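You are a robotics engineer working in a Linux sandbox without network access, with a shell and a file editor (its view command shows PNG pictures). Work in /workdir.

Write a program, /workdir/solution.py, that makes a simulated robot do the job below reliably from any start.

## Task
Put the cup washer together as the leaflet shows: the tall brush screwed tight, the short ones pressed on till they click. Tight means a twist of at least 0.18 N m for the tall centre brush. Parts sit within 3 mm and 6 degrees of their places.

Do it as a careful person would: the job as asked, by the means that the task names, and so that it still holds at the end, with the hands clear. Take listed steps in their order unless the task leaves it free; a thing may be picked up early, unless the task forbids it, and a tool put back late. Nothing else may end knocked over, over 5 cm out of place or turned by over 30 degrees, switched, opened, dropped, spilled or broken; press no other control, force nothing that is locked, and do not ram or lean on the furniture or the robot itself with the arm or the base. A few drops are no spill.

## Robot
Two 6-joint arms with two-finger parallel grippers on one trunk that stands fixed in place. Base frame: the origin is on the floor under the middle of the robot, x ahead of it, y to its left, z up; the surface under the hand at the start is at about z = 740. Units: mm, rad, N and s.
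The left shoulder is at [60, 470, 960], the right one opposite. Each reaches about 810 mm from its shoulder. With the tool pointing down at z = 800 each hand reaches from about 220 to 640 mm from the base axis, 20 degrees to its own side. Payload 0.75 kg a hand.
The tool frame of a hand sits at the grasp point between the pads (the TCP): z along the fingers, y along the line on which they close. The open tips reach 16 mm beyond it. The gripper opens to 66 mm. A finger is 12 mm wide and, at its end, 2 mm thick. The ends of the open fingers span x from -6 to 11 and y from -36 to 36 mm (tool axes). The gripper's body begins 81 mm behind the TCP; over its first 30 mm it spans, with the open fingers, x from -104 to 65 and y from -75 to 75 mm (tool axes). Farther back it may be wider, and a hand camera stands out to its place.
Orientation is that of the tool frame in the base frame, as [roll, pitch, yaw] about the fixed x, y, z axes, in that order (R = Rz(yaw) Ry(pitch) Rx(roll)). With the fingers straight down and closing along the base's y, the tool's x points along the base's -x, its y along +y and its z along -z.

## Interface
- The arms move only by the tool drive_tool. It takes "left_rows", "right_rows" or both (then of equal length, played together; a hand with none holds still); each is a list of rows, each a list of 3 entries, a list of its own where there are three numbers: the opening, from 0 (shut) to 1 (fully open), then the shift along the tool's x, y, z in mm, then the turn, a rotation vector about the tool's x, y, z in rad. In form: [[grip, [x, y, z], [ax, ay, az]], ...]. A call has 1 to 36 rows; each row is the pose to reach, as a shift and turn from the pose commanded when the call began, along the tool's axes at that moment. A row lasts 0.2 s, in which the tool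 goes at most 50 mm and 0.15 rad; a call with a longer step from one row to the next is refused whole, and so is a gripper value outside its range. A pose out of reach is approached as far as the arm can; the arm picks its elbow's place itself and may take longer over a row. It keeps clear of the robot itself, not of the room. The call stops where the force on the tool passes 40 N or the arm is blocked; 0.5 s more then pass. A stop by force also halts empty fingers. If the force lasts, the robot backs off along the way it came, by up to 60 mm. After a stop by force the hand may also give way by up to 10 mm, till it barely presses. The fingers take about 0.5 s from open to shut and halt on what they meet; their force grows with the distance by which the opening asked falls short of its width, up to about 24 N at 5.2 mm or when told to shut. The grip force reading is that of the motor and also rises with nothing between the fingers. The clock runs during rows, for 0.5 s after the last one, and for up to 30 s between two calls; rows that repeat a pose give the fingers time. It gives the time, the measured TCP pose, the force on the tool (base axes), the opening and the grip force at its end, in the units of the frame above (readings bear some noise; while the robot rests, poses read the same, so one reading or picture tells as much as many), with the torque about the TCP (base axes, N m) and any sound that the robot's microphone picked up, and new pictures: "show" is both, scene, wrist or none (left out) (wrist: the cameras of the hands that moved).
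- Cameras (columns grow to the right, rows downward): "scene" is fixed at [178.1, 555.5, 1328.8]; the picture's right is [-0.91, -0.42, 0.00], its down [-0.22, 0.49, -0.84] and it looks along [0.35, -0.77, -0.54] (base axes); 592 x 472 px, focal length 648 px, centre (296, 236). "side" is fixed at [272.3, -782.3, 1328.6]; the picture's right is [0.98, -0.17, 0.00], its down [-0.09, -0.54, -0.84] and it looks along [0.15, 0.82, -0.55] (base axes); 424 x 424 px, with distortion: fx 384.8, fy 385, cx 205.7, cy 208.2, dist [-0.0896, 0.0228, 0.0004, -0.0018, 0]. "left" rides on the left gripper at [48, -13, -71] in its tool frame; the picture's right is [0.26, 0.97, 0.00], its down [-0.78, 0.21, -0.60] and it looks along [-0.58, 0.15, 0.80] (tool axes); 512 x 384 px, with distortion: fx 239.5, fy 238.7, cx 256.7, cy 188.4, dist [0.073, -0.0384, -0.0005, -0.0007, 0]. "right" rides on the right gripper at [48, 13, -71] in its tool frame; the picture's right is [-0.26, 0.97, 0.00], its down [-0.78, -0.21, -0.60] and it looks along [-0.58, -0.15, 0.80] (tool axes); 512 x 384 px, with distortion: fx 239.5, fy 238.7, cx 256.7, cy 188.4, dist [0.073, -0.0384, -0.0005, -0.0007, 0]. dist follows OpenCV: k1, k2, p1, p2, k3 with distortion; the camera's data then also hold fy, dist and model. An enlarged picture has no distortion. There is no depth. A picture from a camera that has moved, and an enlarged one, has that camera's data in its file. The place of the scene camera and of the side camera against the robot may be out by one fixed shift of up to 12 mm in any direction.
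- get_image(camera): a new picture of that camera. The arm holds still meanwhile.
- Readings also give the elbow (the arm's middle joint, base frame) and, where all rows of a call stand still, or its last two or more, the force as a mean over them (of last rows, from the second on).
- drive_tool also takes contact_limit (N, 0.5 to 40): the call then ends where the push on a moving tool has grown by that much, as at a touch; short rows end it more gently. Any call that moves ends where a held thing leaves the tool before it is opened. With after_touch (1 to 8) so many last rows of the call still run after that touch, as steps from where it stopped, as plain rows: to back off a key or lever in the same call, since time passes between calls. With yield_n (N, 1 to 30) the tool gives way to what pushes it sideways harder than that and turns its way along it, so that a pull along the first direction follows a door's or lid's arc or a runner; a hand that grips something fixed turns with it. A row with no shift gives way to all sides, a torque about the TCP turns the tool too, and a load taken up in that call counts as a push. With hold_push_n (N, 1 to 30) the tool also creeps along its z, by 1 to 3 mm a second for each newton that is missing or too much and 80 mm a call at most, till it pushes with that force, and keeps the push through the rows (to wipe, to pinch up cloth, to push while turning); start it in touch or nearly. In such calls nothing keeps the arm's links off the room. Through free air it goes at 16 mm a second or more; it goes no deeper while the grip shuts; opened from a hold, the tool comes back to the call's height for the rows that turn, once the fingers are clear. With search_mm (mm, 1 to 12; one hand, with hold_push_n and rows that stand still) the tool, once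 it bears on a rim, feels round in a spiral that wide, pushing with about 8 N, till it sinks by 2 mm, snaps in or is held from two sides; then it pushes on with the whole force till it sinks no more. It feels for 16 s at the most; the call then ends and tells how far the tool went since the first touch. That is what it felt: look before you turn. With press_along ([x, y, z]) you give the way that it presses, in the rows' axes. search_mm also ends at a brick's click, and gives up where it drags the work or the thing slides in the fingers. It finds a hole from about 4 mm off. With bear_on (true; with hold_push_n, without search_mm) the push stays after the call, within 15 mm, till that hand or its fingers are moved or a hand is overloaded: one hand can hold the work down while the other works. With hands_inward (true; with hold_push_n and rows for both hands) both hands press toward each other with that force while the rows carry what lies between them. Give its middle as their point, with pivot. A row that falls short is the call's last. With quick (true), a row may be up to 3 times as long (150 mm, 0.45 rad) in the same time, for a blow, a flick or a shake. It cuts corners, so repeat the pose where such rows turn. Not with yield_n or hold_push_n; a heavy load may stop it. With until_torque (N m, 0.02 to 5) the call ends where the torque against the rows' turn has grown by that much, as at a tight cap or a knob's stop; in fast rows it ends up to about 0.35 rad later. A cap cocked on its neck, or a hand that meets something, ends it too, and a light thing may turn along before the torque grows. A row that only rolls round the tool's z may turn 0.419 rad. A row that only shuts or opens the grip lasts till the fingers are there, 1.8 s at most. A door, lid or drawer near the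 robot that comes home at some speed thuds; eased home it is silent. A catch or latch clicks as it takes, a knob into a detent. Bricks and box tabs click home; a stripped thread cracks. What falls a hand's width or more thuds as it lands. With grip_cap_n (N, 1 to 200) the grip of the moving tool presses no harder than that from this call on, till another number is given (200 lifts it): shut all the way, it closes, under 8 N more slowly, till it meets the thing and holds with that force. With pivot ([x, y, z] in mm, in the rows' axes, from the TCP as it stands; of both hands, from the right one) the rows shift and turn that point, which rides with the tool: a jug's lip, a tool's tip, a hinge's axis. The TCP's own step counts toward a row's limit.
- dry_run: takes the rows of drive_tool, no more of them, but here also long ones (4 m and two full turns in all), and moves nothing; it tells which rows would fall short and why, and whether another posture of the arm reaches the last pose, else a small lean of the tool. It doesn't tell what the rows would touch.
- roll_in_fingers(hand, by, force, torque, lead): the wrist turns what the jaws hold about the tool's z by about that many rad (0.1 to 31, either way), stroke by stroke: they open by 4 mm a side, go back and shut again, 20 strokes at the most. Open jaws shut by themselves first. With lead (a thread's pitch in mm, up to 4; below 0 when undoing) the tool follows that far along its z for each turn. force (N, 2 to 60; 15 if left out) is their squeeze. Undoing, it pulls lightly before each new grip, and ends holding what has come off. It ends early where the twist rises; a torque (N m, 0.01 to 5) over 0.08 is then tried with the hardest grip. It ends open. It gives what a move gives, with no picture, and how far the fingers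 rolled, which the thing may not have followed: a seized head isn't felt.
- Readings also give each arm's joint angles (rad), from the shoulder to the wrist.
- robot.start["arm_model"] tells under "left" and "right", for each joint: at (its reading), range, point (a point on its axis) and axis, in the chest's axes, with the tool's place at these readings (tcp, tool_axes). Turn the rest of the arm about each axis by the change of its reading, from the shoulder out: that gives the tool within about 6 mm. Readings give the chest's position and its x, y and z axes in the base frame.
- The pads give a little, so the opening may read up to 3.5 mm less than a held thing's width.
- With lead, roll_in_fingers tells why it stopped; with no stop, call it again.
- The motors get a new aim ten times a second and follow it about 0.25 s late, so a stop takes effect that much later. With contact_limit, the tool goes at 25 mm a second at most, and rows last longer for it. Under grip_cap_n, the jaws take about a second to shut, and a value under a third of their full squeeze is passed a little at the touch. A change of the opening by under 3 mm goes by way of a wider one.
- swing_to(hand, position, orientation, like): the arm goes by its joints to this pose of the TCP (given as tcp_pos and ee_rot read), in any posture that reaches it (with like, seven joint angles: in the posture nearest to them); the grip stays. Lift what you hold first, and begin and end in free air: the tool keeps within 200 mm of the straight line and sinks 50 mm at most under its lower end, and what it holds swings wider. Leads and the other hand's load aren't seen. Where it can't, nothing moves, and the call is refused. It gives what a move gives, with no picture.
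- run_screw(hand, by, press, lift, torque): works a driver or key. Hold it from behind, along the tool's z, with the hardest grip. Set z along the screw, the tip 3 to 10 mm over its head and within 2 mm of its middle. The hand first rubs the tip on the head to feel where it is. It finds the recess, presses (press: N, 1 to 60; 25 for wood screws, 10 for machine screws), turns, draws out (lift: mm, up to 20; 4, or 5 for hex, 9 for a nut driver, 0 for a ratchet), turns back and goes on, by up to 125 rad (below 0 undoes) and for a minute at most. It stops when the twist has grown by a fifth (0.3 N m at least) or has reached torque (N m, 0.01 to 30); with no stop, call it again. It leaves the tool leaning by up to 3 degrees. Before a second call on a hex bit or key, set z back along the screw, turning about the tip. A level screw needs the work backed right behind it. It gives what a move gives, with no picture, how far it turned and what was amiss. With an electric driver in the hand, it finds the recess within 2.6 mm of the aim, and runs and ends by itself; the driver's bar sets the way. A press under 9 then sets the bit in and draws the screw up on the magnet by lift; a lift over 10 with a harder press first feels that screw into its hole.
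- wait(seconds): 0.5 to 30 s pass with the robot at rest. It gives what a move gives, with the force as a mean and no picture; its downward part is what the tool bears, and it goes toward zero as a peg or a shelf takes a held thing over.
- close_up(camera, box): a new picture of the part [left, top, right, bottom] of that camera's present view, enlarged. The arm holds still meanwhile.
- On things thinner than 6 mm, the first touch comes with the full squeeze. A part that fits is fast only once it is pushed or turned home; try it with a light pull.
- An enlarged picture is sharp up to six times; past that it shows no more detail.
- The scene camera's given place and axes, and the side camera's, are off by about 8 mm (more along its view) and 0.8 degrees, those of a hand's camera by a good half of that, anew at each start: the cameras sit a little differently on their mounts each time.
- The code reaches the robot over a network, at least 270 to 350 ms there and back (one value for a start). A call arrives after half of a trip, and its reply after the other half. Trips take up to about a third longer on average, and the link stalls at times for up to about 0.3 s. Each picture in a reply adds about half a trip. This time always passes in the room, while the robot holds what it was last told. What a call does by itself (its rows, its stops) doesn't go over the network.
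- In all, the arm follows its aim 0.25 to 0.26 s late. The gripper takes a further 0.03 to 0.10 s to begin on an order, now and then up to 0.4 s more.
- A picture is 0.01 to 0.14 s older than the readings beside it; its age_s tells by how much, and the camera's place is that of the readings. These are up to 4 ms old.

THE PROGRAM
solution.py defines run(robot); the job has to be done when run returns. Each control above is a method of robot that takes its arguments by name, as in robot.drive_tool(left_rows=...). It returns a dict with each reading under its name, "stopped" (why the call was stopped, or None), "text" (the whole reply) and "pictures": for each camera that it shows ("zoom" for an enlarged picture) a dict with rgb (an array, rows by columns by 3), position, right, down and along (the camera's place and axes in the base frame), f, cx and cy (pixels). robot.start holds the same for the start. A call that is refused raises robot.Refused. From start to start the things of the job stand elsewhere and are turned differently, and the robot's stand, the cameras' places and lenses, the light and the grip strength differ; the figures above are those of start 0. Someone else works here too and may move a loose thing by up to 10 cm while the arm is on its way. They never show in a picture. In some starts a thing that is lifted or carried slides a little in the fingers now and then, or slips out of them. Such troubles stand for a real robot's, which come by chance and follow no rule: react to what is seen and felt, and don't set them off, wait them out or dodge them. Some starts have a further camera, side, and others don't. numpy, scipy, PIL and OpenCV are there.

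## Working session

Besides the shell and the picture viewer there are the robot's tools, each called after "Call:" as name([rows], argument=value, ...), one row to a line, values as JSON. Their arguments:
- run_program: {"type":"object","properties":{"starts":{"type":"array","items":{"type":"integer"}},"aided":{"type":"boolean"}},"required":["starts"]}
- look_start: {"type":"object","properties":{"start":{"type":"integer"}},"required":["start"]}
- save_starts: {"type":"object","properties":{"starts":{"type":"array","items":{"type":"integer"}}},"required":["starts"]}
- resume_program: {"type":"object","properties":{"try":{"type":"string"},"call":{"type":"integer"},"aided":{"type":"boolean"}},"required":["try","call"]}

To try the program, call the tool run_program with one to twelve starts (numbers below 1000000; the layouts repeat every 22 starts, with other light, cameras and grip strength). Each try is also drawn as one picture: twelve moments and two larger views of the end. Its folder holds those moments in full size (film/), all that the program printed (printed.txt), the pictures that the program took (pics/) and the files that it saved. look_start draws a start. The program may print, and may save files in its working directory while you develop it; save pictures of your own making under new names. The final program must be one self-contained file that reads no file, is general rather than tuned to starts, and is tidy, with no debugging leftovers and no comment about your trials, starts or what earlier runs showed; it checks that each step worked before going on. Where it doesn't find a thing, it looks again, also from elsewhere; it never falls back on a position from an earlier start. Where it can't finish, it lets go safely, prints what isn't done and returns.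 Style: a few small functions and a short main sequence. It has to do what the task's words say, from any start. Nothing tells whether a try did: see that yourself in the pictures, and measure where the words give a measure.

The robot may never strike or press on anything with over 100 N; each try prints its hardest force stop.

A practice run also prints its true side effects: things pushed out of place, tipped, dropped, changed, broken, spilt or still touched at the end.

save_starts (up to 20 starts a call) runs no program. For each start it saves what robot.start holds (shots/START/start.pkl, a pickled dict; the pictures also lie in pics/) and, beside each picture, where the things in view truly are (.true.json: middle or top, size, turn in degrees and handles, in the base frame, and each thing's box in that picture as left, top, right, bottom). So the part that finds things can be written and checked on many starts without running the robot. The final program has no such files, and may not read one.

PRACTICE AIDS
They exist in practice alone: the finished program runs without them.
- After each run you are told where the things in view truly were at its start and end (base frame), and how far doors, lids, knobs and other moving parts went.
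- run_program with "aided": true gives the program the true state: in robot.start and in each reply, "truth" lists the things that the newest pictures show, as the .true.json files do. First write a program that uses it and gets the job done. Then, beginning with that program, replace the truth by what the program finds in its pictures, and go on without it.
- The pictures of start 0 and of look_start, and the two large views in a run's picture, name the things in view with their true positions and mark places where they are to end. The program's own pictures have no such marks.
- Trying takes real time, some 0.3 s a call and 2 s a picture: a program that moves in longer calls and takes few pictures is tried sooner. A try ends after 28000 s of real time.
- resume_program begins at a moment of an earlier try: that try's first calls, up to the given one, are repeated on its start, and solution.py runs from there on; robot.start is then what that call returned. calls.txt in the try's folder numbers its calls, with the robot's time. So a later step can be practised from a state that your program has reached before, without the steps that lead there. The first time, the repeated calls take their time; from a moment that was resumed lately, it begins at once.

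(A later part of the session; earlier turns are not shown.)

Call:
run_program(starts=[660,661,662,663,664,665,666,667,668,669,671,676], aided=false)

```text
start 660: the program ran to its end; ended at 1818 s after 758 calls; force stops 0; side effects: none; picture: runs/031_start660/film.png
truly, at the start (base frame, mm): cup washer foot middle [535.0, -115.0, 759.0], turned -90.0 degrees; splash pan middle [382.0, -254.0, 749.0], turned -83.0 degrees; tie ring middle [358.0, -65.0, 746.0], turned -45.0 degrees; tall centre brush middle [460.0, 60.0, 821.0], turned 90.0 degrees; short side brush middle [318.0, 60.0, 806.0], turned 90.0 degrees; short side brush middle [386.0, 60.0, 806.0], turned 90.0 degrees; short side brush middle [534.0, 60.0, 806.0], turned 90.0 degrees; short side brush middle [592.0, 105.0, 798.0], turned 3.0 degrees; brush rack middle [460.0, 60.0, 750.0], turned -90.0 degrees; noodle box middle [385.0, -400.0, 757.0], turned -2.0 degrees; mustard tub middle [535.0, -400.0, 760.0], turned -90.0 degrees; broth pack middle [365.0, -495.0, 772.0], turned -84.0 degrees; cup washer leaflet middle [745.0, -135.0, 873.0], turned -90.0 degrees
truly, at the end (base frame, mm): cup washer foot middle [348.0, -67.0, 759.0], turned -94.0 degrees; splash pan middle [349.0, -67.0, 765.0], turned -94.0 degrees; tie ring middle [349.0, -67.0, 862.0], turned -94.0 degrees; tall centre brush middle [348.0, -67.0, 833.0], turned 23.0 degrees; short side brush middle [402.0, -71.0, 818.0], turned 19.0 degrees; short side brush middle [345.0, -121.0, 818.0], turned 86.0 degrees; short side brush middle [294.0, -64.0, 818.0], turned 108.0 degrees; short side brush middle [352.0, -14.0, 818.0], turned -46.0 degrees; broth pack middle [365.0, -495.0,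 772.0], turned -84.0 degrees; noodle box middle [385.0, -400.0, 757.0], turned -2.0 degrees; kimchi jar middle [500.0, -490.0, 770.0], turned -90.0 degrees; brown carton left bottom flap middle [360.0, -640.0, 748.0], turned to 0.0 degrees (shut 90.0, open 0.0); mustard tub middle [535.0, -400.0, 760.0], turned -90.0 degrees; brown carton left wall middle [450.0, -640.0, 748.0], turned to 2.0 degrees (shut 90.0, open 0.0); brown carton front bottom flap middle [356.0, -675.0, 742.0], turned to 0.0 degrees (shut 90.0, open 0.0); brown carton middle [450.0, -675.0, 742.0], turned -90.0 degrees
truly, parts that move: brown carton left bottom flap turns from 90 (shut) to 0 (open) degrees: 0 at the start, 0 to 0 on the way, 0 at the end; brown carton left wall turns from 90 (shut) to 0 (open) degrees: 2 at the start, 2 to 2 on the way, 2 at the end; brown carton front bottom flap turns from 90 (shut) to 0 (open) degrees: 0 at the start, 0 to 0 on the way, 0 at the end; brown carton left top flap turns from 90 (shut) to 0 (open) degrees: 0 at the start, 0 to 0 on the way, 0 at the end
Mishap: the foot is not where it should be
The cup washer is put together.

start 661: the program ran to its end; ended at 1345 s after 576 calls; force stops 0; side effects: none; picture: runs/031_start661/film.png
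truly, at the start (base frame, mm): cup washer foot middle [535.0, 35.0, 759.0], turned -90.0 degrees; splash pan middle [380.0, -84.0, 749.0], turned -85.0 degrees; tie ring middle [358.0, 85.0, 746.0], turned -45.0 degrees; tall centre brush middle [449.0, 235.0, 821.0], turned 91.0 degrees; short side brush middle [307.0, 233.0, 806.0], turned 91.0 degrees; short side brush middle [375.0, 234.0, 806.0], turned 91.0 degrees; short side brush middle [523.0, 236.0, 806.0], turned 91.0 degrees; short side brush middle [591.0, 237.0, 806.0], turned 91.0 degrees; brush rack middle [449.0, 235.0, 750.0], turned -89.0 degrees; noodle box middle [385.0, -250.0, 757.0], turned -2.0 degrees; mustard tub middle [535.0, -250.0, 760.0], turned -90.0 degrees; broth pack middle [365.0, -345.0, 772.0], turned -84.0 degrees; cup washer leaflet middle [740.0, -14.0, 873.0], turned -92.0 degrees; kimchi jar middle [500.0, -340.0, 770.0], turned -90.0 degrees
truly, at the end (base frame, mm): cup washer foot middle [359.0, 97.0, 759.0], turned -92.0 degrees; splash pan middle [358.0, 98.0, 765.0], turned 88.0 degrees; tie ring middle [360.0, 98.0, 862.0], turned -92.0 degrees; tall centre brush middle [359.0, 97.0, 833.0], turned 28.0 degrees; short side brush middle [413.0, 95.0, 818.0], turned 133.0 degrees; short side brush middle [357.0, 43.0, 818.0], turned 21.0 degrees; short side brush middle [305.0, 100.0, 818.0], turned 111.0 degrees; short side brush middle [361.0, 151.0, 818.0], turned -137.0 degrees; brown carton left bottom flap middle [360.0, -490.0, 748.0], turned to 0.0 degrees (shut 90.0, open 0.0); broth pack middle [365.0, -345.0, 772.0], turned -84.0 degrees; brown carton front bottom flap middle [356.0, -525.0, 742.0], turned to 0.0 degrees (shut 90.0, open 0.0);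 brown carton left wall middle [450.0, -490.0, 748.0], turned to 2.0 degrees (shut 90.0, open 0.0); brown carton middle [450.0, -525.0, 742.0], turned -90.0 degrees; kimchi jar middle [500.0, -340.0, 770.0], turned -90.0 degrees; brown carton left top flap middle [540.0, -490.0, 748.0], turned to 0.0 degrees (shut 90.0, open 0.0); brown carton back bottom flap middle [356.0, -675.0, 751.0], turned to 0.0 degrees (shut 90.0, open 0.0)
truly, parts that move: brown carton left bottom flap turns from 90 (shut) to 0 (open) degrees: 0 at the start, 0 to 0 on the way, 0 at the end; brown carton front bottom flap turns from 90 (shut) to 0 (open) degrees: 0 at the start, 0 to 0 on the way, 0 at the end; brown carton left wall turns from 90 (shut) to 0 (open) degrees: 2 at the start, 2 to 2 on the way, 2 at the end; brown carton left top flap turns from 90 (shut) to 0 (open) degrees: 0 at the start, 0 to 0 on the way, 0 at the end; brown carton back bottom flap turns from 90 (shut) to 0 (open) degrees: 0 at the start, 0 to 0 on the way, 0 at the end; brown carton front top flap turns from 90 (shut) to 0 (open) degrees: 0 at the start, 0 to 0 on the way, 0 at the end
The cup washer is put together.

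start 662: the program ran to its end; ended at 1888 s after 777 calls; force stops 0; side effects: none; picture: runs/031_start662/film.png
truly, at the start (base frame, mm): cup washer foot middle [485.0, -15.0, 759.0], turned -90.0 degrees; splash pan middle [337.0, -162.0, 749.0], turned -87.0 degrees; tie ring middle [308.0, 35.0, 746.0], turned -45.0 degrees; tall centre brush middle [410.0, 160.0, 821.0], turned 90.0 degrees; short side brush middle [223.0, 168.0, 798.0], turned 101.0 degrees; short side brush middle [335.0, 205.0, 798.0], turned -97.0 degrees; short side brush middle [504.0, 200.0, 798.0], turned -123.0 degrees; short side brush middle [559.0, 113.0, 798.0], turned -93.0 degrees; brush rack middle [410.0, 160.0, 750.0], turned -90.0 degrees; noodle box middle [335.0, -300.0, 757.0], turned -2.0 degrees; mustard tub middle [485.0, -300.0, 760.0], turned -90.0 degrees; broth pack middle [315.0, -395.0, 772.0], turned -84.0 degrees; cup washer leaflet middle [695.0, -35.0, 873.0], turned -90.0 degrees; kimchi jar middle [450.0, -390.0, 770.0], turned -90.0 degrees
truly, at the end (base frame, mm): cup washer foot middle [356.0, 33.0, 759.0], turned -91.0 degrees; splash pan middle [356.0, 33.0, 765.0], turned -91.0 degrees; tie ring middle [357.0, 34.0, 862.0], turned -91.0 degrees; tall centre brush middle [356.0, 33.0, 833.0], turned 46.0 degrees; short side brush middle [302.0, 34.0, 818.0], turned -80.0 degrees; short side brush middle [355.0, -21.0, 818.0], turned -120.0 degrees; short side brush middle [410.0, 32.0, 818.0], turned -68.0 degrees; short side brush middle [357.0, 87.0, 818.0], turned -139.0 degrees; broth pack middle [315.0, -395.0, 772.0], turned -84.0 degrees; brown carton left bottom flap middle [310.0, -540.0, 748.0],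 turned to 0.0 degrees (shut 90.0, open 0.0); brown carton left wall middle [400.0, -540.0, 748.0], turned to 2.0 degrees (shut 90.0, open 0.0); kimchi jar middle [450.0, -390.0, 770.0], turned -90.0 degrees; brown carton front bottom flap middle [306.0, -575.0, 742.0], turned to 0.0 degrees (shut 90.0, open 0.0); brown carton middle [400.0, -575.0, 742.0], turned -90.0 degrees; brown carton left top flap middle [490.0, -540.0, 748.0], turned to 0.0 degrees (shut 90.0, open 0.0); noodle box middle [335.0, -300.0, 757.0], turned -2.0 degrees
truly, parts that move: brown carton left wall turns from 90 (shut) to 0 (open) degrees: 2 at the start, 2 to 2 on the way, 2 at the end; brown carton left bottom flap turns from 90 (shut) to 0 (open) degrees: 0 at the start, 0 to 0 on the way, 0 at the end; brown carton front bottom flap turns from 90 (shut) to 0 (open) degrees: 0 at the start, 0 to 0 on the way, 0 at the end; brown carton left top flap turns from 90 (shut) to 0 (open) degrees: 0 at the start, 0 to 0 on the way, 0 at the end; brown carton front top flap turns from 90 (shut) to 0 (open) degrees: 0 at the start, 0 to 0 on the way, 0 at the end
Mishap: the splash pan is not where it should be
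Mishap: stopped in row 8 (left hand): the held thing left the tool; the commanded pose is now the measured one
The cup washer is put together.

start 663: the program ran to its end; ended at 1309 s after 575 calls; force stops 0; side effects: none; picture: runs/031_start663/film.png
truly, at the start (base frame, mm): cup washer foot middle [535.0, -115.0, 759.0], turned -90.0 degrees; splash pan middle [363.0, -245.0, 749.0], turned -79.0 degrees; tie ring middle [358.0, -65.0, 746.0], turned -45.0 degrees; tall centre brush middle [460.0, 60.0, 821.0], turned 90.0 degrees; short side brush middle [288.0, 106.0, 798.0], turned -157.0 degrees; short side brush middle [386.0, 60.0, 806.0], turned 90.0 degrees; short side brush middle [537.0, 40.0, 806.0], turned -122.0 degrees; short side brush middle [592.0, 105.0, 798.0], turned -23.0 degrees; brush rack middle [460.0, 60.0, 750.0], turned -90.0 degrees; noodle box middle [385.0, -400.0, 757.0], turned -2.0 degrees; mustard tub middle [535.0, -400.0, 760.0], turned -90.0 degrees; broth pack middle [365.0, -495.0, 772.0], turned -84.0 degrees; kimchi jar middle [500.0, -490.0, 770.0], turned -90.0 degrees; cup washer leaflet middle [744.0, -110.0, 873.0], turned -90.0 degrees
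truly, at the end (base frame, mm): cup washer foot middle [345.0, -67.0, 759.0], turned -91.0 degrees; splash pan middle [345.0, -67.0, 765.0], turned 179.0 degrees; tie ring middle [346.0, -67.0, 862.0], turned 89.0 degrees; tall centre brush middle [345.0, -67.0, 833.0], turned 30.0 degrees; short side brush middle [344.0, -121.0, 818.0], turned 157.0 degrees; short side brush middle [399.0, -68.0, 818.0], turned -159.0 degrees; short side brush middle [291.0, -66.0, 818.0], turned -124.0 degrees; short side brush middle [346.0, -13.0, 818.0], turned -70.0 degrees; broth pack middle [365.0, -495.0, 772.0], turned -84.0 degrees; noodle box middle [385.0, -400.0, 757.0], turned -2.0 degrees; kimchi jar middle [500.0, -490.0, 770.0], turned -90.0 degrees; brown carton left bottom flap middle [360.0, -640.0, 748.0], turned to 0.0 degrees (shut 90.0, open 0.0); mustard tub middle [535.0, -400.0, 760.0], turned -90.0 degrees; brown carton left wall middle [450.0, -640.0, 748.0], turned to 2.0 degrees (shut 90.0, open 0.0); brown carton front bottom flap middle [356.0, -675.0, 742.0], turned to 0.0 degrees (shut 90.0, open 0.0); brown carton middle [450.0, -675.0, 742.0], turned -90.0 degrees
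truly, parts that move: brown carton left bottom flap turns from 90 (shut) to 0 (open) degrees: 0 at the start, 0 to 0 on the way, 0 at the end; brown carton left wall turns from 90 (shut) to 0 (open) degrees: 2 at the start, 2 to 2 on the way, 2 at the end; brown carton front bottom flap turns from 90 (shut) to 0 (open) degrees: 0 at the start, 0 to 0 on the way, 0 at the end; brown carton left top flap turns from 90 (shut) to 0 (open) degrees: 0 at the start, 0 to 0 on the way, 0 at the end
The cup washer is put together.

start 664: the program ran to its end; ended at 1684 s after 721 calls; force stops 0; side effects: none; picture: runs/031_start664/film.png
truly, at the start (base frame, mm): cup washer foot middle [535.0, -15.0, 759.0], turned -90.0 degrees; splash pan middle [402.0, -168.0, 749.0], turned -83.0 degrees; tie ring middle [358.0, 35.0, 746.0], turned -45.0 degrees; tall centre brush middle [460.0, 160.0, 821.0], turned 90.0 degrees; short side brush middle [318.0, 160.0, 806.0], turned 90.0 degrees; short side brush middle [381.0, 201.0, 798.0], turned -119.0 degrees; short side brush middle [520.0, 210.0, 798.0], turned 176.0 degrees; short side brush middle [543.0, 136.0, 806.0], turned 85.0 degrees; brush rack middle [460.0, 160.0, 750.0], turned -90.0 degrees; noodle box middle [385.0, -300.0, 757.0], turned -2.0 degrees; mustard tub middle [535.0, -300.0, 760.0], turned -90.0 degrees; broth pack middle [365.0, -395.0, 772.0], turned -84.0 degrees; kimchi jar middle [500.0, -390.0, 770.0], turned -90.0 degrees
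truly, at the end (base frame, mm): cup washer foot middle [362.0, 35.0, 759.0], turned -93.0 degrees; splash pan middle [362.0, 35.0, 765.0], turned -94.0 degrees; tie ring middle [362.0, 36.0, 862.0], turned -93.0 degrees; tall centre brush middle [362.0, 35.0, 833.0], turned 65.0 degrees; short side brush middle [359.0, -19.0, 818.0], turned 42.0 degrees; short side brush middle [416.0, 32.0, 818.0], turned -100.0 degrees; short side brush middle [308.0, 38.0, 818.0], turned -161.0 degrees; short side brush middle [365.0, 89.0, 818.0], turned 51.0 degrees; broth pack middle [365.0, -395.0, 772.0], turned -84.0 degrees; brown carton left bottom flap middle [360.0, -540.0, 748.0], turned to 0.0 degrees (shut 90.0, open 0.0); brown carton front bottom flap middle [356.0, -575.0, 742.0], turned to 0.0 degrees (shut 90.0, open 0.0); brown carton left wall middle [450.0, -540.0, 748.0], turned to 2.0 degrees (shut 90.0, open 0.0); kimchi jar middle [500.0, -390.0, 770.0], turned -90.0 degrees; brown carton middle [450.0, -575.0, 742.0], turned -90.0 degrees; noodle box middle [385.0, -300.0, 757.0], turned -2.0 degrees; brown carton left top flap middle [540.0, -540.0, 748.0], turned to 0.0 degrees (shut 90.0, open 0.0)
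truly, parts that move: brown carton left bottom flap turns from 90 (shut) to 0 (open) degrees: 0 at the start, 0 to 0 on the way, 0 at the end; brown carton left wall turns from 90 (shut) to 0 (open) degrees: 2 at the start, 2 to 2 on the way, 2 at the end; brown carton front bottom flap turns from 90 (shut) to 0 (open) degrees: 0 at the start, 0 to 0 on the way, 0 at the end; brown carton left top flap turns from 90 (shut) to 0 (open) degrees: 0 at the start, 0 to 0 on the way, 0 at the end; brown carton front top flap turns from 90 (shut) to 0 (open) degrees: 0 at the start, 0 to 0 on the way, 0 at the end
Mishap: the foot is not where it should be
The cup washer is put together.

start 665: the program ran to its end; ended at 1265 s after 552 calls; force stops 0; side effects: none; picture: runs/031_start665/film.png
truly, at the start (base frame, mm): cup washer foot middle [535.0, 35.0, 759.0], turned -90.0 degrees; splash pan middle [363.0, -96.0, 749.0], turned -77.0 degrees; tie ring middle [358.0, 85.0, 746.0], turned -45.0 degrees; tall centre brush middle [460.0, 210.0, 821.0], turned 90.0 degrees; short side brush middle [278.0, 232.0, 798.0], turned 132.0 degrees; short side brush middle [386.0, 210.0, 806.0], turned 90.0 degrees; short side brush middle [529.0, 185.0, 806.0], turned -66.0 degrees; short side brush middle [609.0, 184.0, 806.0], turned 65.0 degrees; brush rack middle [460.0, 210.0, 750.0], turned -90.0 degrees; noodle box middle [385.0, -250.0, 757.0], turned -2.0 degrees; broth pack middle [365.0, -345.0, 772.0], turned -84.0 degrees; mustard tub middle [535.0, -250.0, 760.0], turned -90.0 degrees
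truly, at the end (base frame, mm): cup washer foot middle [396.0, 66.0, 759.0], turned -93.0 degrees; splash pan middle [396.0, 67.0, 765.0], turned 178.0 degrees; tie ring middle [397.0, 66.0, 862.0], turned -4.0 degrees; tall centre brush middle [396.0, 66.0, 833.0], turned 45.0 degrees; short side brush middle [342.0, 69.0, 818.0], turned 128.0 degrees; short side brush middle [394.0, 12.0, 818.0], turned 42.0 degrees; short side brush middle [450.0, 64.0, 818.0], turned -25.0 degrees; short side brush middle [399.0, 120.0, 818.0], turned 38.0 degrees; brown carton left bottom flap middle [360.0, -490.0, 748.0], turned to 0.0 degrees (shut 90.0, open 0.0); brown carton front bottom flap middle [356.0, -525.0, 742.0], turned to 0.0 degrees (shut 90.0, open 0.0); broth pack middle [365.0, -345.0, 772.0], turned -84.0 degrees; brown carton left wall middle [450.0, -490.0, 748.0], turned to 2.0 degrees (shut 90.0, open 0.0); kimchi jar middle [500.0, -340.0, 770.0], turned -90.0 degrees; brown carton left top flap middle [540.0, -490.0, 748.0], turned to 0.0 degrees (shut 90.0, open 0.0); brown carton back bottom flap middle [356.0, -675.0, 751.0], turned to 0.0 degrees (shut 90.0, open 0.0); brown carton front top flap middle [544.0, -525.0, 742.0], turned to 0.0 degrees (shut 90.0, open 0.0)
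truly, parts that move: brown carton left bottom flap turns from 90 (shut) to 0 (open) degrees: 0 at the start, 0 to 0 on the way, 0 at the end; brown carton front bottom flap turns from 90 (shut) to 0 (open) degrees: 0 at the start, 0 to 0 on the way, 0 at the end; brown carton left wall turns from 90 (shut) to 0 (open) degrees: 2 at the start, 2 to 2 on the way, 2 at the end; brown carton left top flap turns from 90 (shut) to 0 (open) degrees: 0 at the start, 0 to 0 on the way, 0 at the end; brown carton back bottom flap turns from 90 (shut) to 0 (open) degrees: 0 at the start, 0 to 0 on the way, 0 at the end; brown carton front top flap turns from 90 (shut) to 0 (open) degrees: 0 at the start, 0 to 0 on the way, 0 at the end; brown carton back top flap turns from 90 (shut) to 0 (open) degrees: 0 at the start, 0 to 0 on the way, 0 at the end
The cup washer is put together.

start 666: the program ran to its end; ended at 1332 s after 575 calls; force stops 0; side effects: none; picture: runs/031_start666/film.png
truly, at the start (base frame, mm): cup washer foot middle [540.0, -74.0, 759.0], turned -93.0 degrees; splash pan middle [401.0, -213.0, 749.0], turned -80.0 degrees; tie ring middle [358.0, -15.0, 746.0], turned -45.0 degrees; tall centre brush middle [460.0, 110.0, 821.0], turned 90.0 degrees; short side brush middle [318.0, 110.0, 806.0], turned 90.0 degrees; short side brush middle [383.0, 153.0, 798.0], turned 172.0 degrees; short side brush middle [534.0, 110.0, 806.0], turned 90.0 degrees; short side brush middle [602.0, 110.0, 806.0], turned 90.0 degrees; brush rack middle [460.0, 110.0, 750.0], turned -90.0 degrees; noodle box middle [385.0, -350.0, 757.0], turned -2.0 degrees; mustard tub middle [535.0, -350.0, 760.0], turned -90.0 degrees; broth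 pack middle [365.0, -445.0, 772.0], turned -84.0 degrees; kimchi jar middle [500.0, -440.0, 770.0], turned -90.0 degrees; cup washer leaflet middle [745.0, -85.0, 873.0], turned -90.0 degrees
truly, at the end (base frame, mm): cup washer foot middle [344.0, -16.0, 759.0], turned -96.0 degrees; splash pan middle [343.0, -16.0, 765.0], turned -96.0 degrees; tie ring middle [343.0, -16.0, 862.0], turned -6.0 degrees; tall centre brush middle [344.0, -16.0, 833.0], turned 29.0 degrees; short side brush middle [338.0, -70.0, 818.0], turned 62.0 degrees; short side brush middle [397.0, -21.0, 818.0], turned -173.0 degrees; short side brush middle [290.0, -11.0, 818.0], turned 84.0 degrees; short side brush middle [349.0, 38.0, 818.0], turned 84.0 degrees; broth pack middle [365.0, -445.0, 772.0], turned -84.0 degrees; kimchi jar middle [500.0, -440.0, 770.0], turned -90.0 degrees; brown carton left bottom flap middle [360.0, -590.0, 748.0], turned to 0.0 degrees (shut 90.0, open 0.0); noodle box middle [385.0, -350.0, 757.0], turned -2.0 degrees; brown carton left wall middle [450.0, -590.0, 748.0], turned to 2.0 degrees (shut 90.0, open 0.0); brown carton front bottom flap middle [356.0, -625.0, 742.0], turned to 0.0 degrees (shut 90.0, open 0.0); brown carton middle [450.0, -625.0, 742.0], turned -90.0 degrees; brown carton left top flap middle [540.0, -590.0, 748.0], turned to 0.0 degrees (shut 90.0, open 0.0)
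truly, parts that move: brown carton left bottom flap turns from 90 (shut) to 0 (open) degrees: 0 at the start, 0 to 0 on the way, 0 at the end; brown carton left wall turns from 90 (shut) to 0 (open) degrees: 2 at the start, 2 to 2 on the way, 2 at the end; brown carton front bottom flap turns from 90 (shut) to 0 (open) degrees: 0 at the start, 0 to 0 on the way, 0 at the end; brown carton left top flap turns from 90 (shut) to 0 (open) degrees: 0 at the start, 0 to 0 on the way, 0 at the end; brown carton front top flap turns from 90 (shut) to 0 (open) degrees: 0 at the start, 0 to 0 on the way, 0 at the end
The cup washer is put together.

start 667: the program ran to its end; ended at 1584 s after 678 calls; force stops 0; side effects: none; picture: runs/031_start667/film.png
truly, at the start (base frame, mm): cup washer foot middle [485.0, -65.0, 759.0], turned -90.0 degrees; splash pan middle [326.0, -200.0, 749.0], turned -70.0 degrees; tie ring middle [308.0, -15.0, 746.0], turned -45.0 degrees; tall centre brush middle [410.0, 110.0, 821.0], turned 90.0 degrees; short side brush middle [276.0, 136.0, 806.0], turned 27.0 degrees; short side brush middle [336.0, 110.0, 806.0], turned 90.0 degrees; short side brush middle [484.0, 127.0, 806.0], turned -21.0 degrees; short side brush middle [573.0, 26.0, 760.0], turned -165.0 degrees; brush rack middle [410.0, 110.0, 750.0], turned -90.0 degrees; noodle box middle [335.0, -350.0, 757.0], turned -2.0 degrees; mustard tub middle [485.0, -350.0, 760.0], turned -90.0 degrees; cup washer leaflet middle [698.0, -91.0, 873.0], turned -89.0 degrees; broth pack middle [315.0, -445.0, 772.0], turned -84.0 degrees; kimchi jar middle [450.0, -440.0, 770.0], turned -90.0 degrees
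truly, at the end (base frame, mm): cup washer foot middle [300.0, -13.0, 759.0], turned -92.0 degrees; splash pan middle [301.0, -14.0, 765.0], turned -92.0 degrees; tie ring middle [300.0, -12.0, 862.0], turned -2.0 degrees; tall centre brush middle [300.0, -13.0, 833.0], turned 30.0 degrees; short side brush middle [354.0, -15.0, 818.0], turned 75.0 degrees; short side brush middle [246.0, -11.0, 818.0], turned 133.0 degrees; short side brush middle [298.0, -67.0, 818.0], turned -44.0 degrees; short side brush middle [302.0, 41.0, 818.0], turned -102.0 degrees; broth pack middle [315.0, -445.0, 772.0], turned -84.0 degrees; kimchi jar middle [450.0, -440.0, 770.0], turned -90.0 degrees; brown carton left bottom flap middle [310.0, -590.0, 748.0], turned to 0.0 degrees (shut 90.0, open 0.0); brown carton left wall middle [400.0, -590.0, 748.0], turned to 2.0 degrees (shut 90.0, open 0.0); noodle box middle [335.0, -350.0, 757.0], turned -2.0 degrees; brown carton front bottom flap middle [306.0, -625.0, 742.0], turned to 0.0 degrees (shut 90.0, open 0.0); brown carton middle [400.0, -625.0, 742.0], turned -90.0 degrees; brown carton left top flap middle [490.0, -590.0, 748.0], turned to 0.0 degrees (shut 90.0, open 0.0)
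truly, parts that move: brown carton left wall turns from 90 (shut) to 0 (open) degrees: 2 at the start, 2 to 2 on the way, 2 at the end; brown carton left bottom flap turns from 90 (shut) to 0 (open) degrees: 0 at the start, 0 to 0 on the way, 0 at the end; brown carton front bottom flap turns from 90 (shut) to 0 (open) degrees: 0 at the start, 0 to 0 on the way, 0 at the end; brown carton left top flap turns from 90 (shut) to 0 (open) degrees: 0 at the start, 0 to 0 on the way, 0 at the end
The cup washer is put together.

start 668: the program ran to its end; ended at 1298 s after 568 calls; force stops 0; side effects: none; picture: runs/031_start668/film.png
truly, at the start (base frame, mm): cup washer foot middle [541.0, -41.0, 759.0], turned -94.0 degrees; splash pan middle [366.0, -202.0, 749.0], turned -75.0 degrees; tie ring middle [358.0, -15.0, 746.0], turned -45.0 degrees; tall centre brush middle [460.0, 110.0, 821.0], turned 90.0 degrees; short side brush middle [279.0, 130.0, 798.0], turned -131.0 degrees; short side brush middle [386.0, 110.0, 806.0], turned 90.0 degrees; short side brush middle [534.0, 110.0, 806.0], turned 90.0 degrees; short side brush middle [600.0, 153.0, 798.0], turned 79.0 degrees; brush rack middle [460.0, 110.0, 750.0], turned -90.0 degrees; noodle box middle [385.0, -350.0, 757.0], turned -2.0 degrees; mustard tub middle [535.0, -350.0, 760.0], turned -90.0 degrees; broth pack middle [365.0, -445.0, 772.0], turned -84.0 degrees; kimchi jar middle [500.0, -440.0, 770.0], turned -90.0 degrees
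truly, at the end (base frame, mm): cup washer foot middle [350.0, -13.0, 759.0], turned -95.0 degrees; splash pan middle [350.0, -14.0, 765.0], turned -95.0 degrees; tie ring middle [350.0, -13.0, 862.0], turned -5.0 degrees; tall centre brush middle [350.0, -13.0, 833.0], turned 41.0 degrees; short side brush middle [296.0, -8.0, 818.0], turned -136.0 degrees; short side brush middle [345.0, -67.0, 818.0], turned 40.0 degrees; short side brush middle [403.0, -18.0, 818.0], turned 106.0 degrees; short side brush middle [354.0, 41.0, 818.0], turned 29.0 degrees; broth pack middle [365.0, -445.0, 772.0], turned -84.0 degrees; kimchi jar middle [500.0, -440.0, 770.0], turned -90.0 degrees; brown carton left bottom flap middle [360.0, -590.0, 748.0], turned to 0.0 degrees (shut 90.0, open 0.0); noodle box middle [385.0, -350.0, 757.0], turned -2.0 degrees; brown carton left wall middle [450.0, -590.0, 748.0], turned to 2.0 degrees (shut 90.0, open 0.0); brown carton front bottom flap middle [356.0, -625.0, 742.0], turned to 0.0 degrees (shut 90.0, open 0.0); brown carton middle [450.0, -625.0, 742.0], turned -90.0 degrees; brown carton left top flap middle [540.0, -590.0, 748.0], turned to 0.0 degrees (shut 90.0, open 0.0)
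truly, parts that move: brown carton left bottom flap turns from 90 (shut) to 0 (open) degrees: 0 at the start, 0 to 0 on the way, 0 at the end; brown carton left wall turns from 90 (shut) to 0 (open) degrees: 2 at the start, 2 to 2 on the way, 2 at the end; brown carton front bottom flap turns from 90 (shut) to 0 (open) degrees: 0 at the start, 0 to 0 on the way, 0 at the end; brown carton left top flap turns from 90 (shut) to 0 (open) degrees: 0 at the start, 0 to 0 on the way, 0 at the end; brown carton front top flap turns from 90 (shut) to 0 (open) degrees: 0 at the start, 0 to 0 on the way, 0 at the end
The cup washer is put together.

start 669: the program ran to its end; ended at 1400 s after 616 calls; force stops 0; side effects: none; picture: runs/031_start669/film.png
truly, at the start (base frame, mm): cup washer foot middle [526.0, -32.0, 759.0], turned -92.0 degrees; splash pan middle [375.0, -140.0, 749.0], turned -78.0 degrees; tie ring middle [348.0, 40.0, 746.0], turned -1.0 degrees; tall centre brush middle [499.0, 172.0, 821.0], turned 94.0 degrees; short side brush middle [292.0, 200.0, 798.0], turned -67.0 degrees; short side brush middle [401.0, 180.0, 806.0], turned -41.0 degrees; short side brush middle [515.0, 94.0, 798.0], turned 173.0 degrees; short side brush middle [713.0, 179.0, 798.0], turned 48.0 degrees; brush rack middle [460.0, 160.0, 750.0], turned -90.0 degrees; noodle box middle [385.0, -300.0, 757.0], turned -2.0 degrees; mustard tub middle [535.0, -300.0, 760.0], turned -90.0 degrees; broth pack middle [365.0, -395.0, 772.0], turned -84.0 degrees; cup washer leaflet middle [729.0, -108.0, 873.0], turned -91.0 degrees; kimchi jar middle [500.0, -390.0, 770.0], turned -90.0 degrees
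truly, at the end (base frame, mm): cup washer foot middle [380.0, 40.0, 759.0], turned -94.0 degrees; splash pan middle [380.0, 41.0, 765.0], turned 176.0 degrees; tie ring middle [380.0, 40.0, 862.0], turned -4.0 degrees; tall centre brush middle [380.0, 40.0, 833.0], turned 47.0 degrees; short side brush middle [433.0, 37.0, 818.0], turned 153.0 degrees; short side brush middle [376.0, -14.0, 818.0], turned -67.0 degrees; short side brush middle [326.0, 44.0, 818.0], turned 169.0 degrees; short side brush middle [383.0, 94.0, 818.0], turned -17.0 degrees; broth pack middle [365.0, -395.0, 772.0], turned -84.0 degrees; brown carton left bottom flap middle [360.0, -540.0, 748.0], turned to 0.0 degrees (shut 90.0, open 0.0); brown carton left wall middle [450.0, -540.0, 748.0], turned to 2.0 degrees (shut 90.0, open 0.0); brown carton front bottom flap middle [356.0, -575.0, 742.0], turned to 0.0 degrees (shut 90.0, open 0.0); kimchi jar middle [500.0, -390.0, 770.0], turned -90.0 degrees; brown carton middle [450.0, -575.0, 742.0], turned -90.0 degrees; noodle box middle [385.0, -300.0, 757.0], turned -2.0 degrees; brown carton left top flap middle [540.0, -540.0, 748.0], turned to 0.0 degrees (shut 90.0, open 0.0)
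truly, parts that move: brown carton left bottom flap turns from 90 (shut) to 0 (open) degrees: 0 at the start, 0 to 0 on the way, 0 at the end; brown carton left wall turns from 90 (shut) to 0 (open) degrees: 2 at the start, 2 to 2 on the way, 2 at the end; brown carton front bottom flap turns from 90 (shut) to 0 (open) degrees: 0 at the start, 0 to 0 on the way, 0 at the end; brown carton left top flap turns from 90 (shut) to 0 (open) degrees: 0 at the start, 0 to 0 on the way, 0 at the end; brown carton front top flap turns from 90 (shut) to 0 (open) degrees: 0 at the start, 0 to 0 on the way, 0 at the end
The cup washer is put together.

start 671: the program ran to its end; ended at 1476 s after 641 calls; force stops 0; side effects: none; picture: runs/031_start671/film.png
truly, at the start (base frame, mm): cup washer foot middle [535.0, -115.0, 759.0], turned -90.0 degrees; splash pan middle [383.0, -250.0, 749.0], turned -77.0 degrees; tie ring middle [358.0, -65.0, 746.0], turned -45.0 degrees; tall centre brush middle [460.0, 60.0, 821.0], turned 90.0 degrees; short side brush middle [293.0, 105.0, 798.0], turned 158.0 degrees; short side brush middle [386.0, 60.0, 806.0], turned 90.0 degrees; short side brush middle [544.0, -21.0, 772.0], turned 36.0 degrees; short side brush middle [613.0, 74.0, 806.0], turned 75.0 degrees; brush rack middle [460.0, 60.0, 750.0], turned -90.0 degrees; noodle box middle [385.0, -400.0, 757.0], turned -2.0 degrees; mustard tub middle [535.0, -400.0, 760.0], turned -90.0 degrees; broth pack middle [365.0, -495.0, 772.0], turned -84.0 degrees
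truly, at the end (base frame, mm): cup washer foot middle [346.0, -65.0, 759.0], turned -92.0 degrees; splash pan middle [346.0, -65.0, 765.0], turned 178.0 degrees; tie ring middle [346.0, -65.0, 862.0], turned -92.0 degrees; tall centre brush middle [346.0, -65.0, 833.0], turned 45.0 degrees; short side brush middle [292.0, -63.0, 818.0], turned -1.0 degrees; short side brush middle [344.0, -119.0, 818.0], turned 87.0 degrees; short side brush middle [400.0, -67.0, 818.0], turned 149.0 degrees; short side brush middle [348.0, -11.0, 818.0], turned 27.0 degrees; broth pack middle [365.0, -495.0, 772.0], turned -84.0 degrees; noodle box middle [385.0, -400.0, 757.0], turned -2.0 degrees; kimchi jar middle [500.0, -490.0, 770.0], turned -90.0 degrees; brown carton left bottom flap middle [360.0, -640.0, 748.0], turned to 0.0 degrees (shut 90.0, open 0.0); mustard tub middle [535.0, -400.0, 760.0], turned -90.0 degrees; brown carton left wall middle [450.0, -640.0, 748.0], turned to 2.0 degrees (shut 90.0, open 0.0); brown carton front bottom flap middle [356.0, -675.0, 742.0], turned to 0.0 degrees (shut 90.0, open 0.0); brown carton middle [450.0, -675.0, 742.0], turned -90.0 degrees
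truly, parts that move: brown carton left bottom flap turns from 90 (shut) to 0 (open) degrees: 0 at the start, 0 to 0 on the way, 0 at the end; brown carton left wall turns from 90 (shut) to 0 (open) degrees: 2 at the start, 2 to 2 on the way, 2 at the end; brown carton front bottom flap turns from 90 (shut) to 0 (open) degrees: 0 at the start, 0 to 0 on the way, 0 at the end; brown carton left top flap turns from 90 (shut) to 0 (open) degrees: 0 at the start, 0 to 0 on the way, 0 at the end; brown carton front top flap turns from 90 (shut) to 0 (open) degrees: 0 at the start, 0 to 0 on the way, 0 at the end
The cup washer is put together.

start 676: the program ran to its end; ended at 1350 s after 582 calls; force stops 0; side effects: none; picture: runs/031_start676/film.png
truly, at the start (base frame, mm): cup washer foot middle [547.0, 26.0, 759.0], turned -90.0 degrees; splash pan middle [446.0, -162.0, 749.0], turned -77.0 degrees; tie ring middle [358.0, 35.0, 746.0], turned -45.0 degrees; tall centre brush middle [460.0, 160.0, 821.0], turned 90.0 degrees; short side brush middle [288.0, 209.0, 798.0], turned 91.0 degrees; short side brush middle [386.0, 203.0, 798.0], turned 124.0 degrees; short side brush middle [534.0, 160.0, 806.0], turned 90.0 degrees; short side brush middle [605.0, 200.0, 798.0], turned 27.0 degrees; brush rack middle [460.0, 160.0, 750.0], turned -90.0 degrees; noodle box middle [385.0, -300.0, 757.0], turned -2.0 degrees; broth pack middle [365.0, -395.0, 772.0], turned -84.0 degrees; mustard tub middle [535.0, -300.0, 760.0], turned -90.0 degrees
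truly, at the end (base frame, mm): cup washer foot middle [355.0, 32.0, 759.0], turned -93.0 degrees; splash pan middle [355.0, 32.0, 765.0], turned -93.0 degrees; tie ring middle [355.0, 31.0, 862.0], turned -3.0 degrees; tall centre brush middle [355.0, 32.0, 833.0], turned 29.0 degrees; short side brush middle [301.0, 35.0, 818.0], turned 110.0 degrees; short side brush middle [352.0, -22.0, 818.0], turned 76.0 degrees; short side brush middle [409.0, 29.0, 818.0], turned 109.0 degrees; short side brush middle [358.0, 86.0, 818.0], turned -19.0 degrees; broth pack middle [365.0, -395.0, 772.0], turned -84.0 degrees; brown carton left bottom flap middle [360.0, -540.0, 748.0], turned to 0.0 degrees (shut 90.0, open 0.0); brown carton left wall middle [450.0, -540.0, 748.0], turned to 2.0 degrees (shut 90.0, open 0.0); brown carton front bottom flap middle [356.0, -575.0, 742.0], turned to 0.0 degrees (shut 90.0, open 0.0); kimchi jar middle [500.0, -390.0, 770.0], turned -90.0 degrees; brown carton middle [450.0, -575.0, 742.0], turned -90.0 degrees; noodle box middle [385.0, -300.0, 757.0], turned -2.0 degrees; brown carton left top flap middle [540.0, -540.0, 748.0], turned to 0.0 degrees (shut 90.0, open 0.0)
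truly, parts that move: brown carton left bottom flap turns from 90 (shut) to 0 (open) degrees: 0 at the start, 0 to 0 on the way, 0 at the end; brown carton left wall turns from 90 (shut) to 0 (open) degrees: 2 at the start, 2 to 2 on the way, 2 at the end; brown carton front bottom flap turns from 90 (shut) to 0 (open) degrees: 0 at the start, 0 to 0 on the way, 0 at the end; brown carton left top flap turns from 90 (shut) to 0 (open) degrees: 0 at the start, 0 to 0 on the way, 0 at the end; brown carton front top flap turns from 90 (shut) to 0 (open) degrees: 0 at the start, 0 to 0 on the way, 0 at the end
The cup washer is put together.
```

```bash
cd /workdir && cat > tmp/ends.py <<'E'
import sys,glob,cv2,numpy as np
ims=[]
for run in sorted(glob.glob('runs/%s_*'%sys.argv[1])):
    zs=sorted(glob.glob(run+'/pics/*_zoom.png'),key=lambda n:int(n.split('/')[-1].split('_')[0]))
    im=cv2.resize(cv2.imread(zs[-2]),(400,300));cv2.putText(im,run.split('start')[1],(6,24),0,.8,(0,0,255),2);ims.append(im)
while len(ims)%4: ims.append(ims[0]*0)
cv2.imwrite('tmp/ends_%s.png'%sys.argv[1],np.vstack([np.hstack(ims[i:i+4]) for i in range(0,len(ims),4)]))
E
python tmp/ends.py 031; ls runs/031_start662 runs/031_start662/film
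```

```text
runs/031_start662:
calls.txt
film
film.png
pics
printed.txt
solution.py

runs/031_start662/film:
00_0s.png
01_56s.png
02_97s.png
03_170s.png
04_307s.png
05_427s.png
06_660s.png
07_868s.png
08_1073s.png
09_1321s.png
10_1579s.png
11_1888s.png
```

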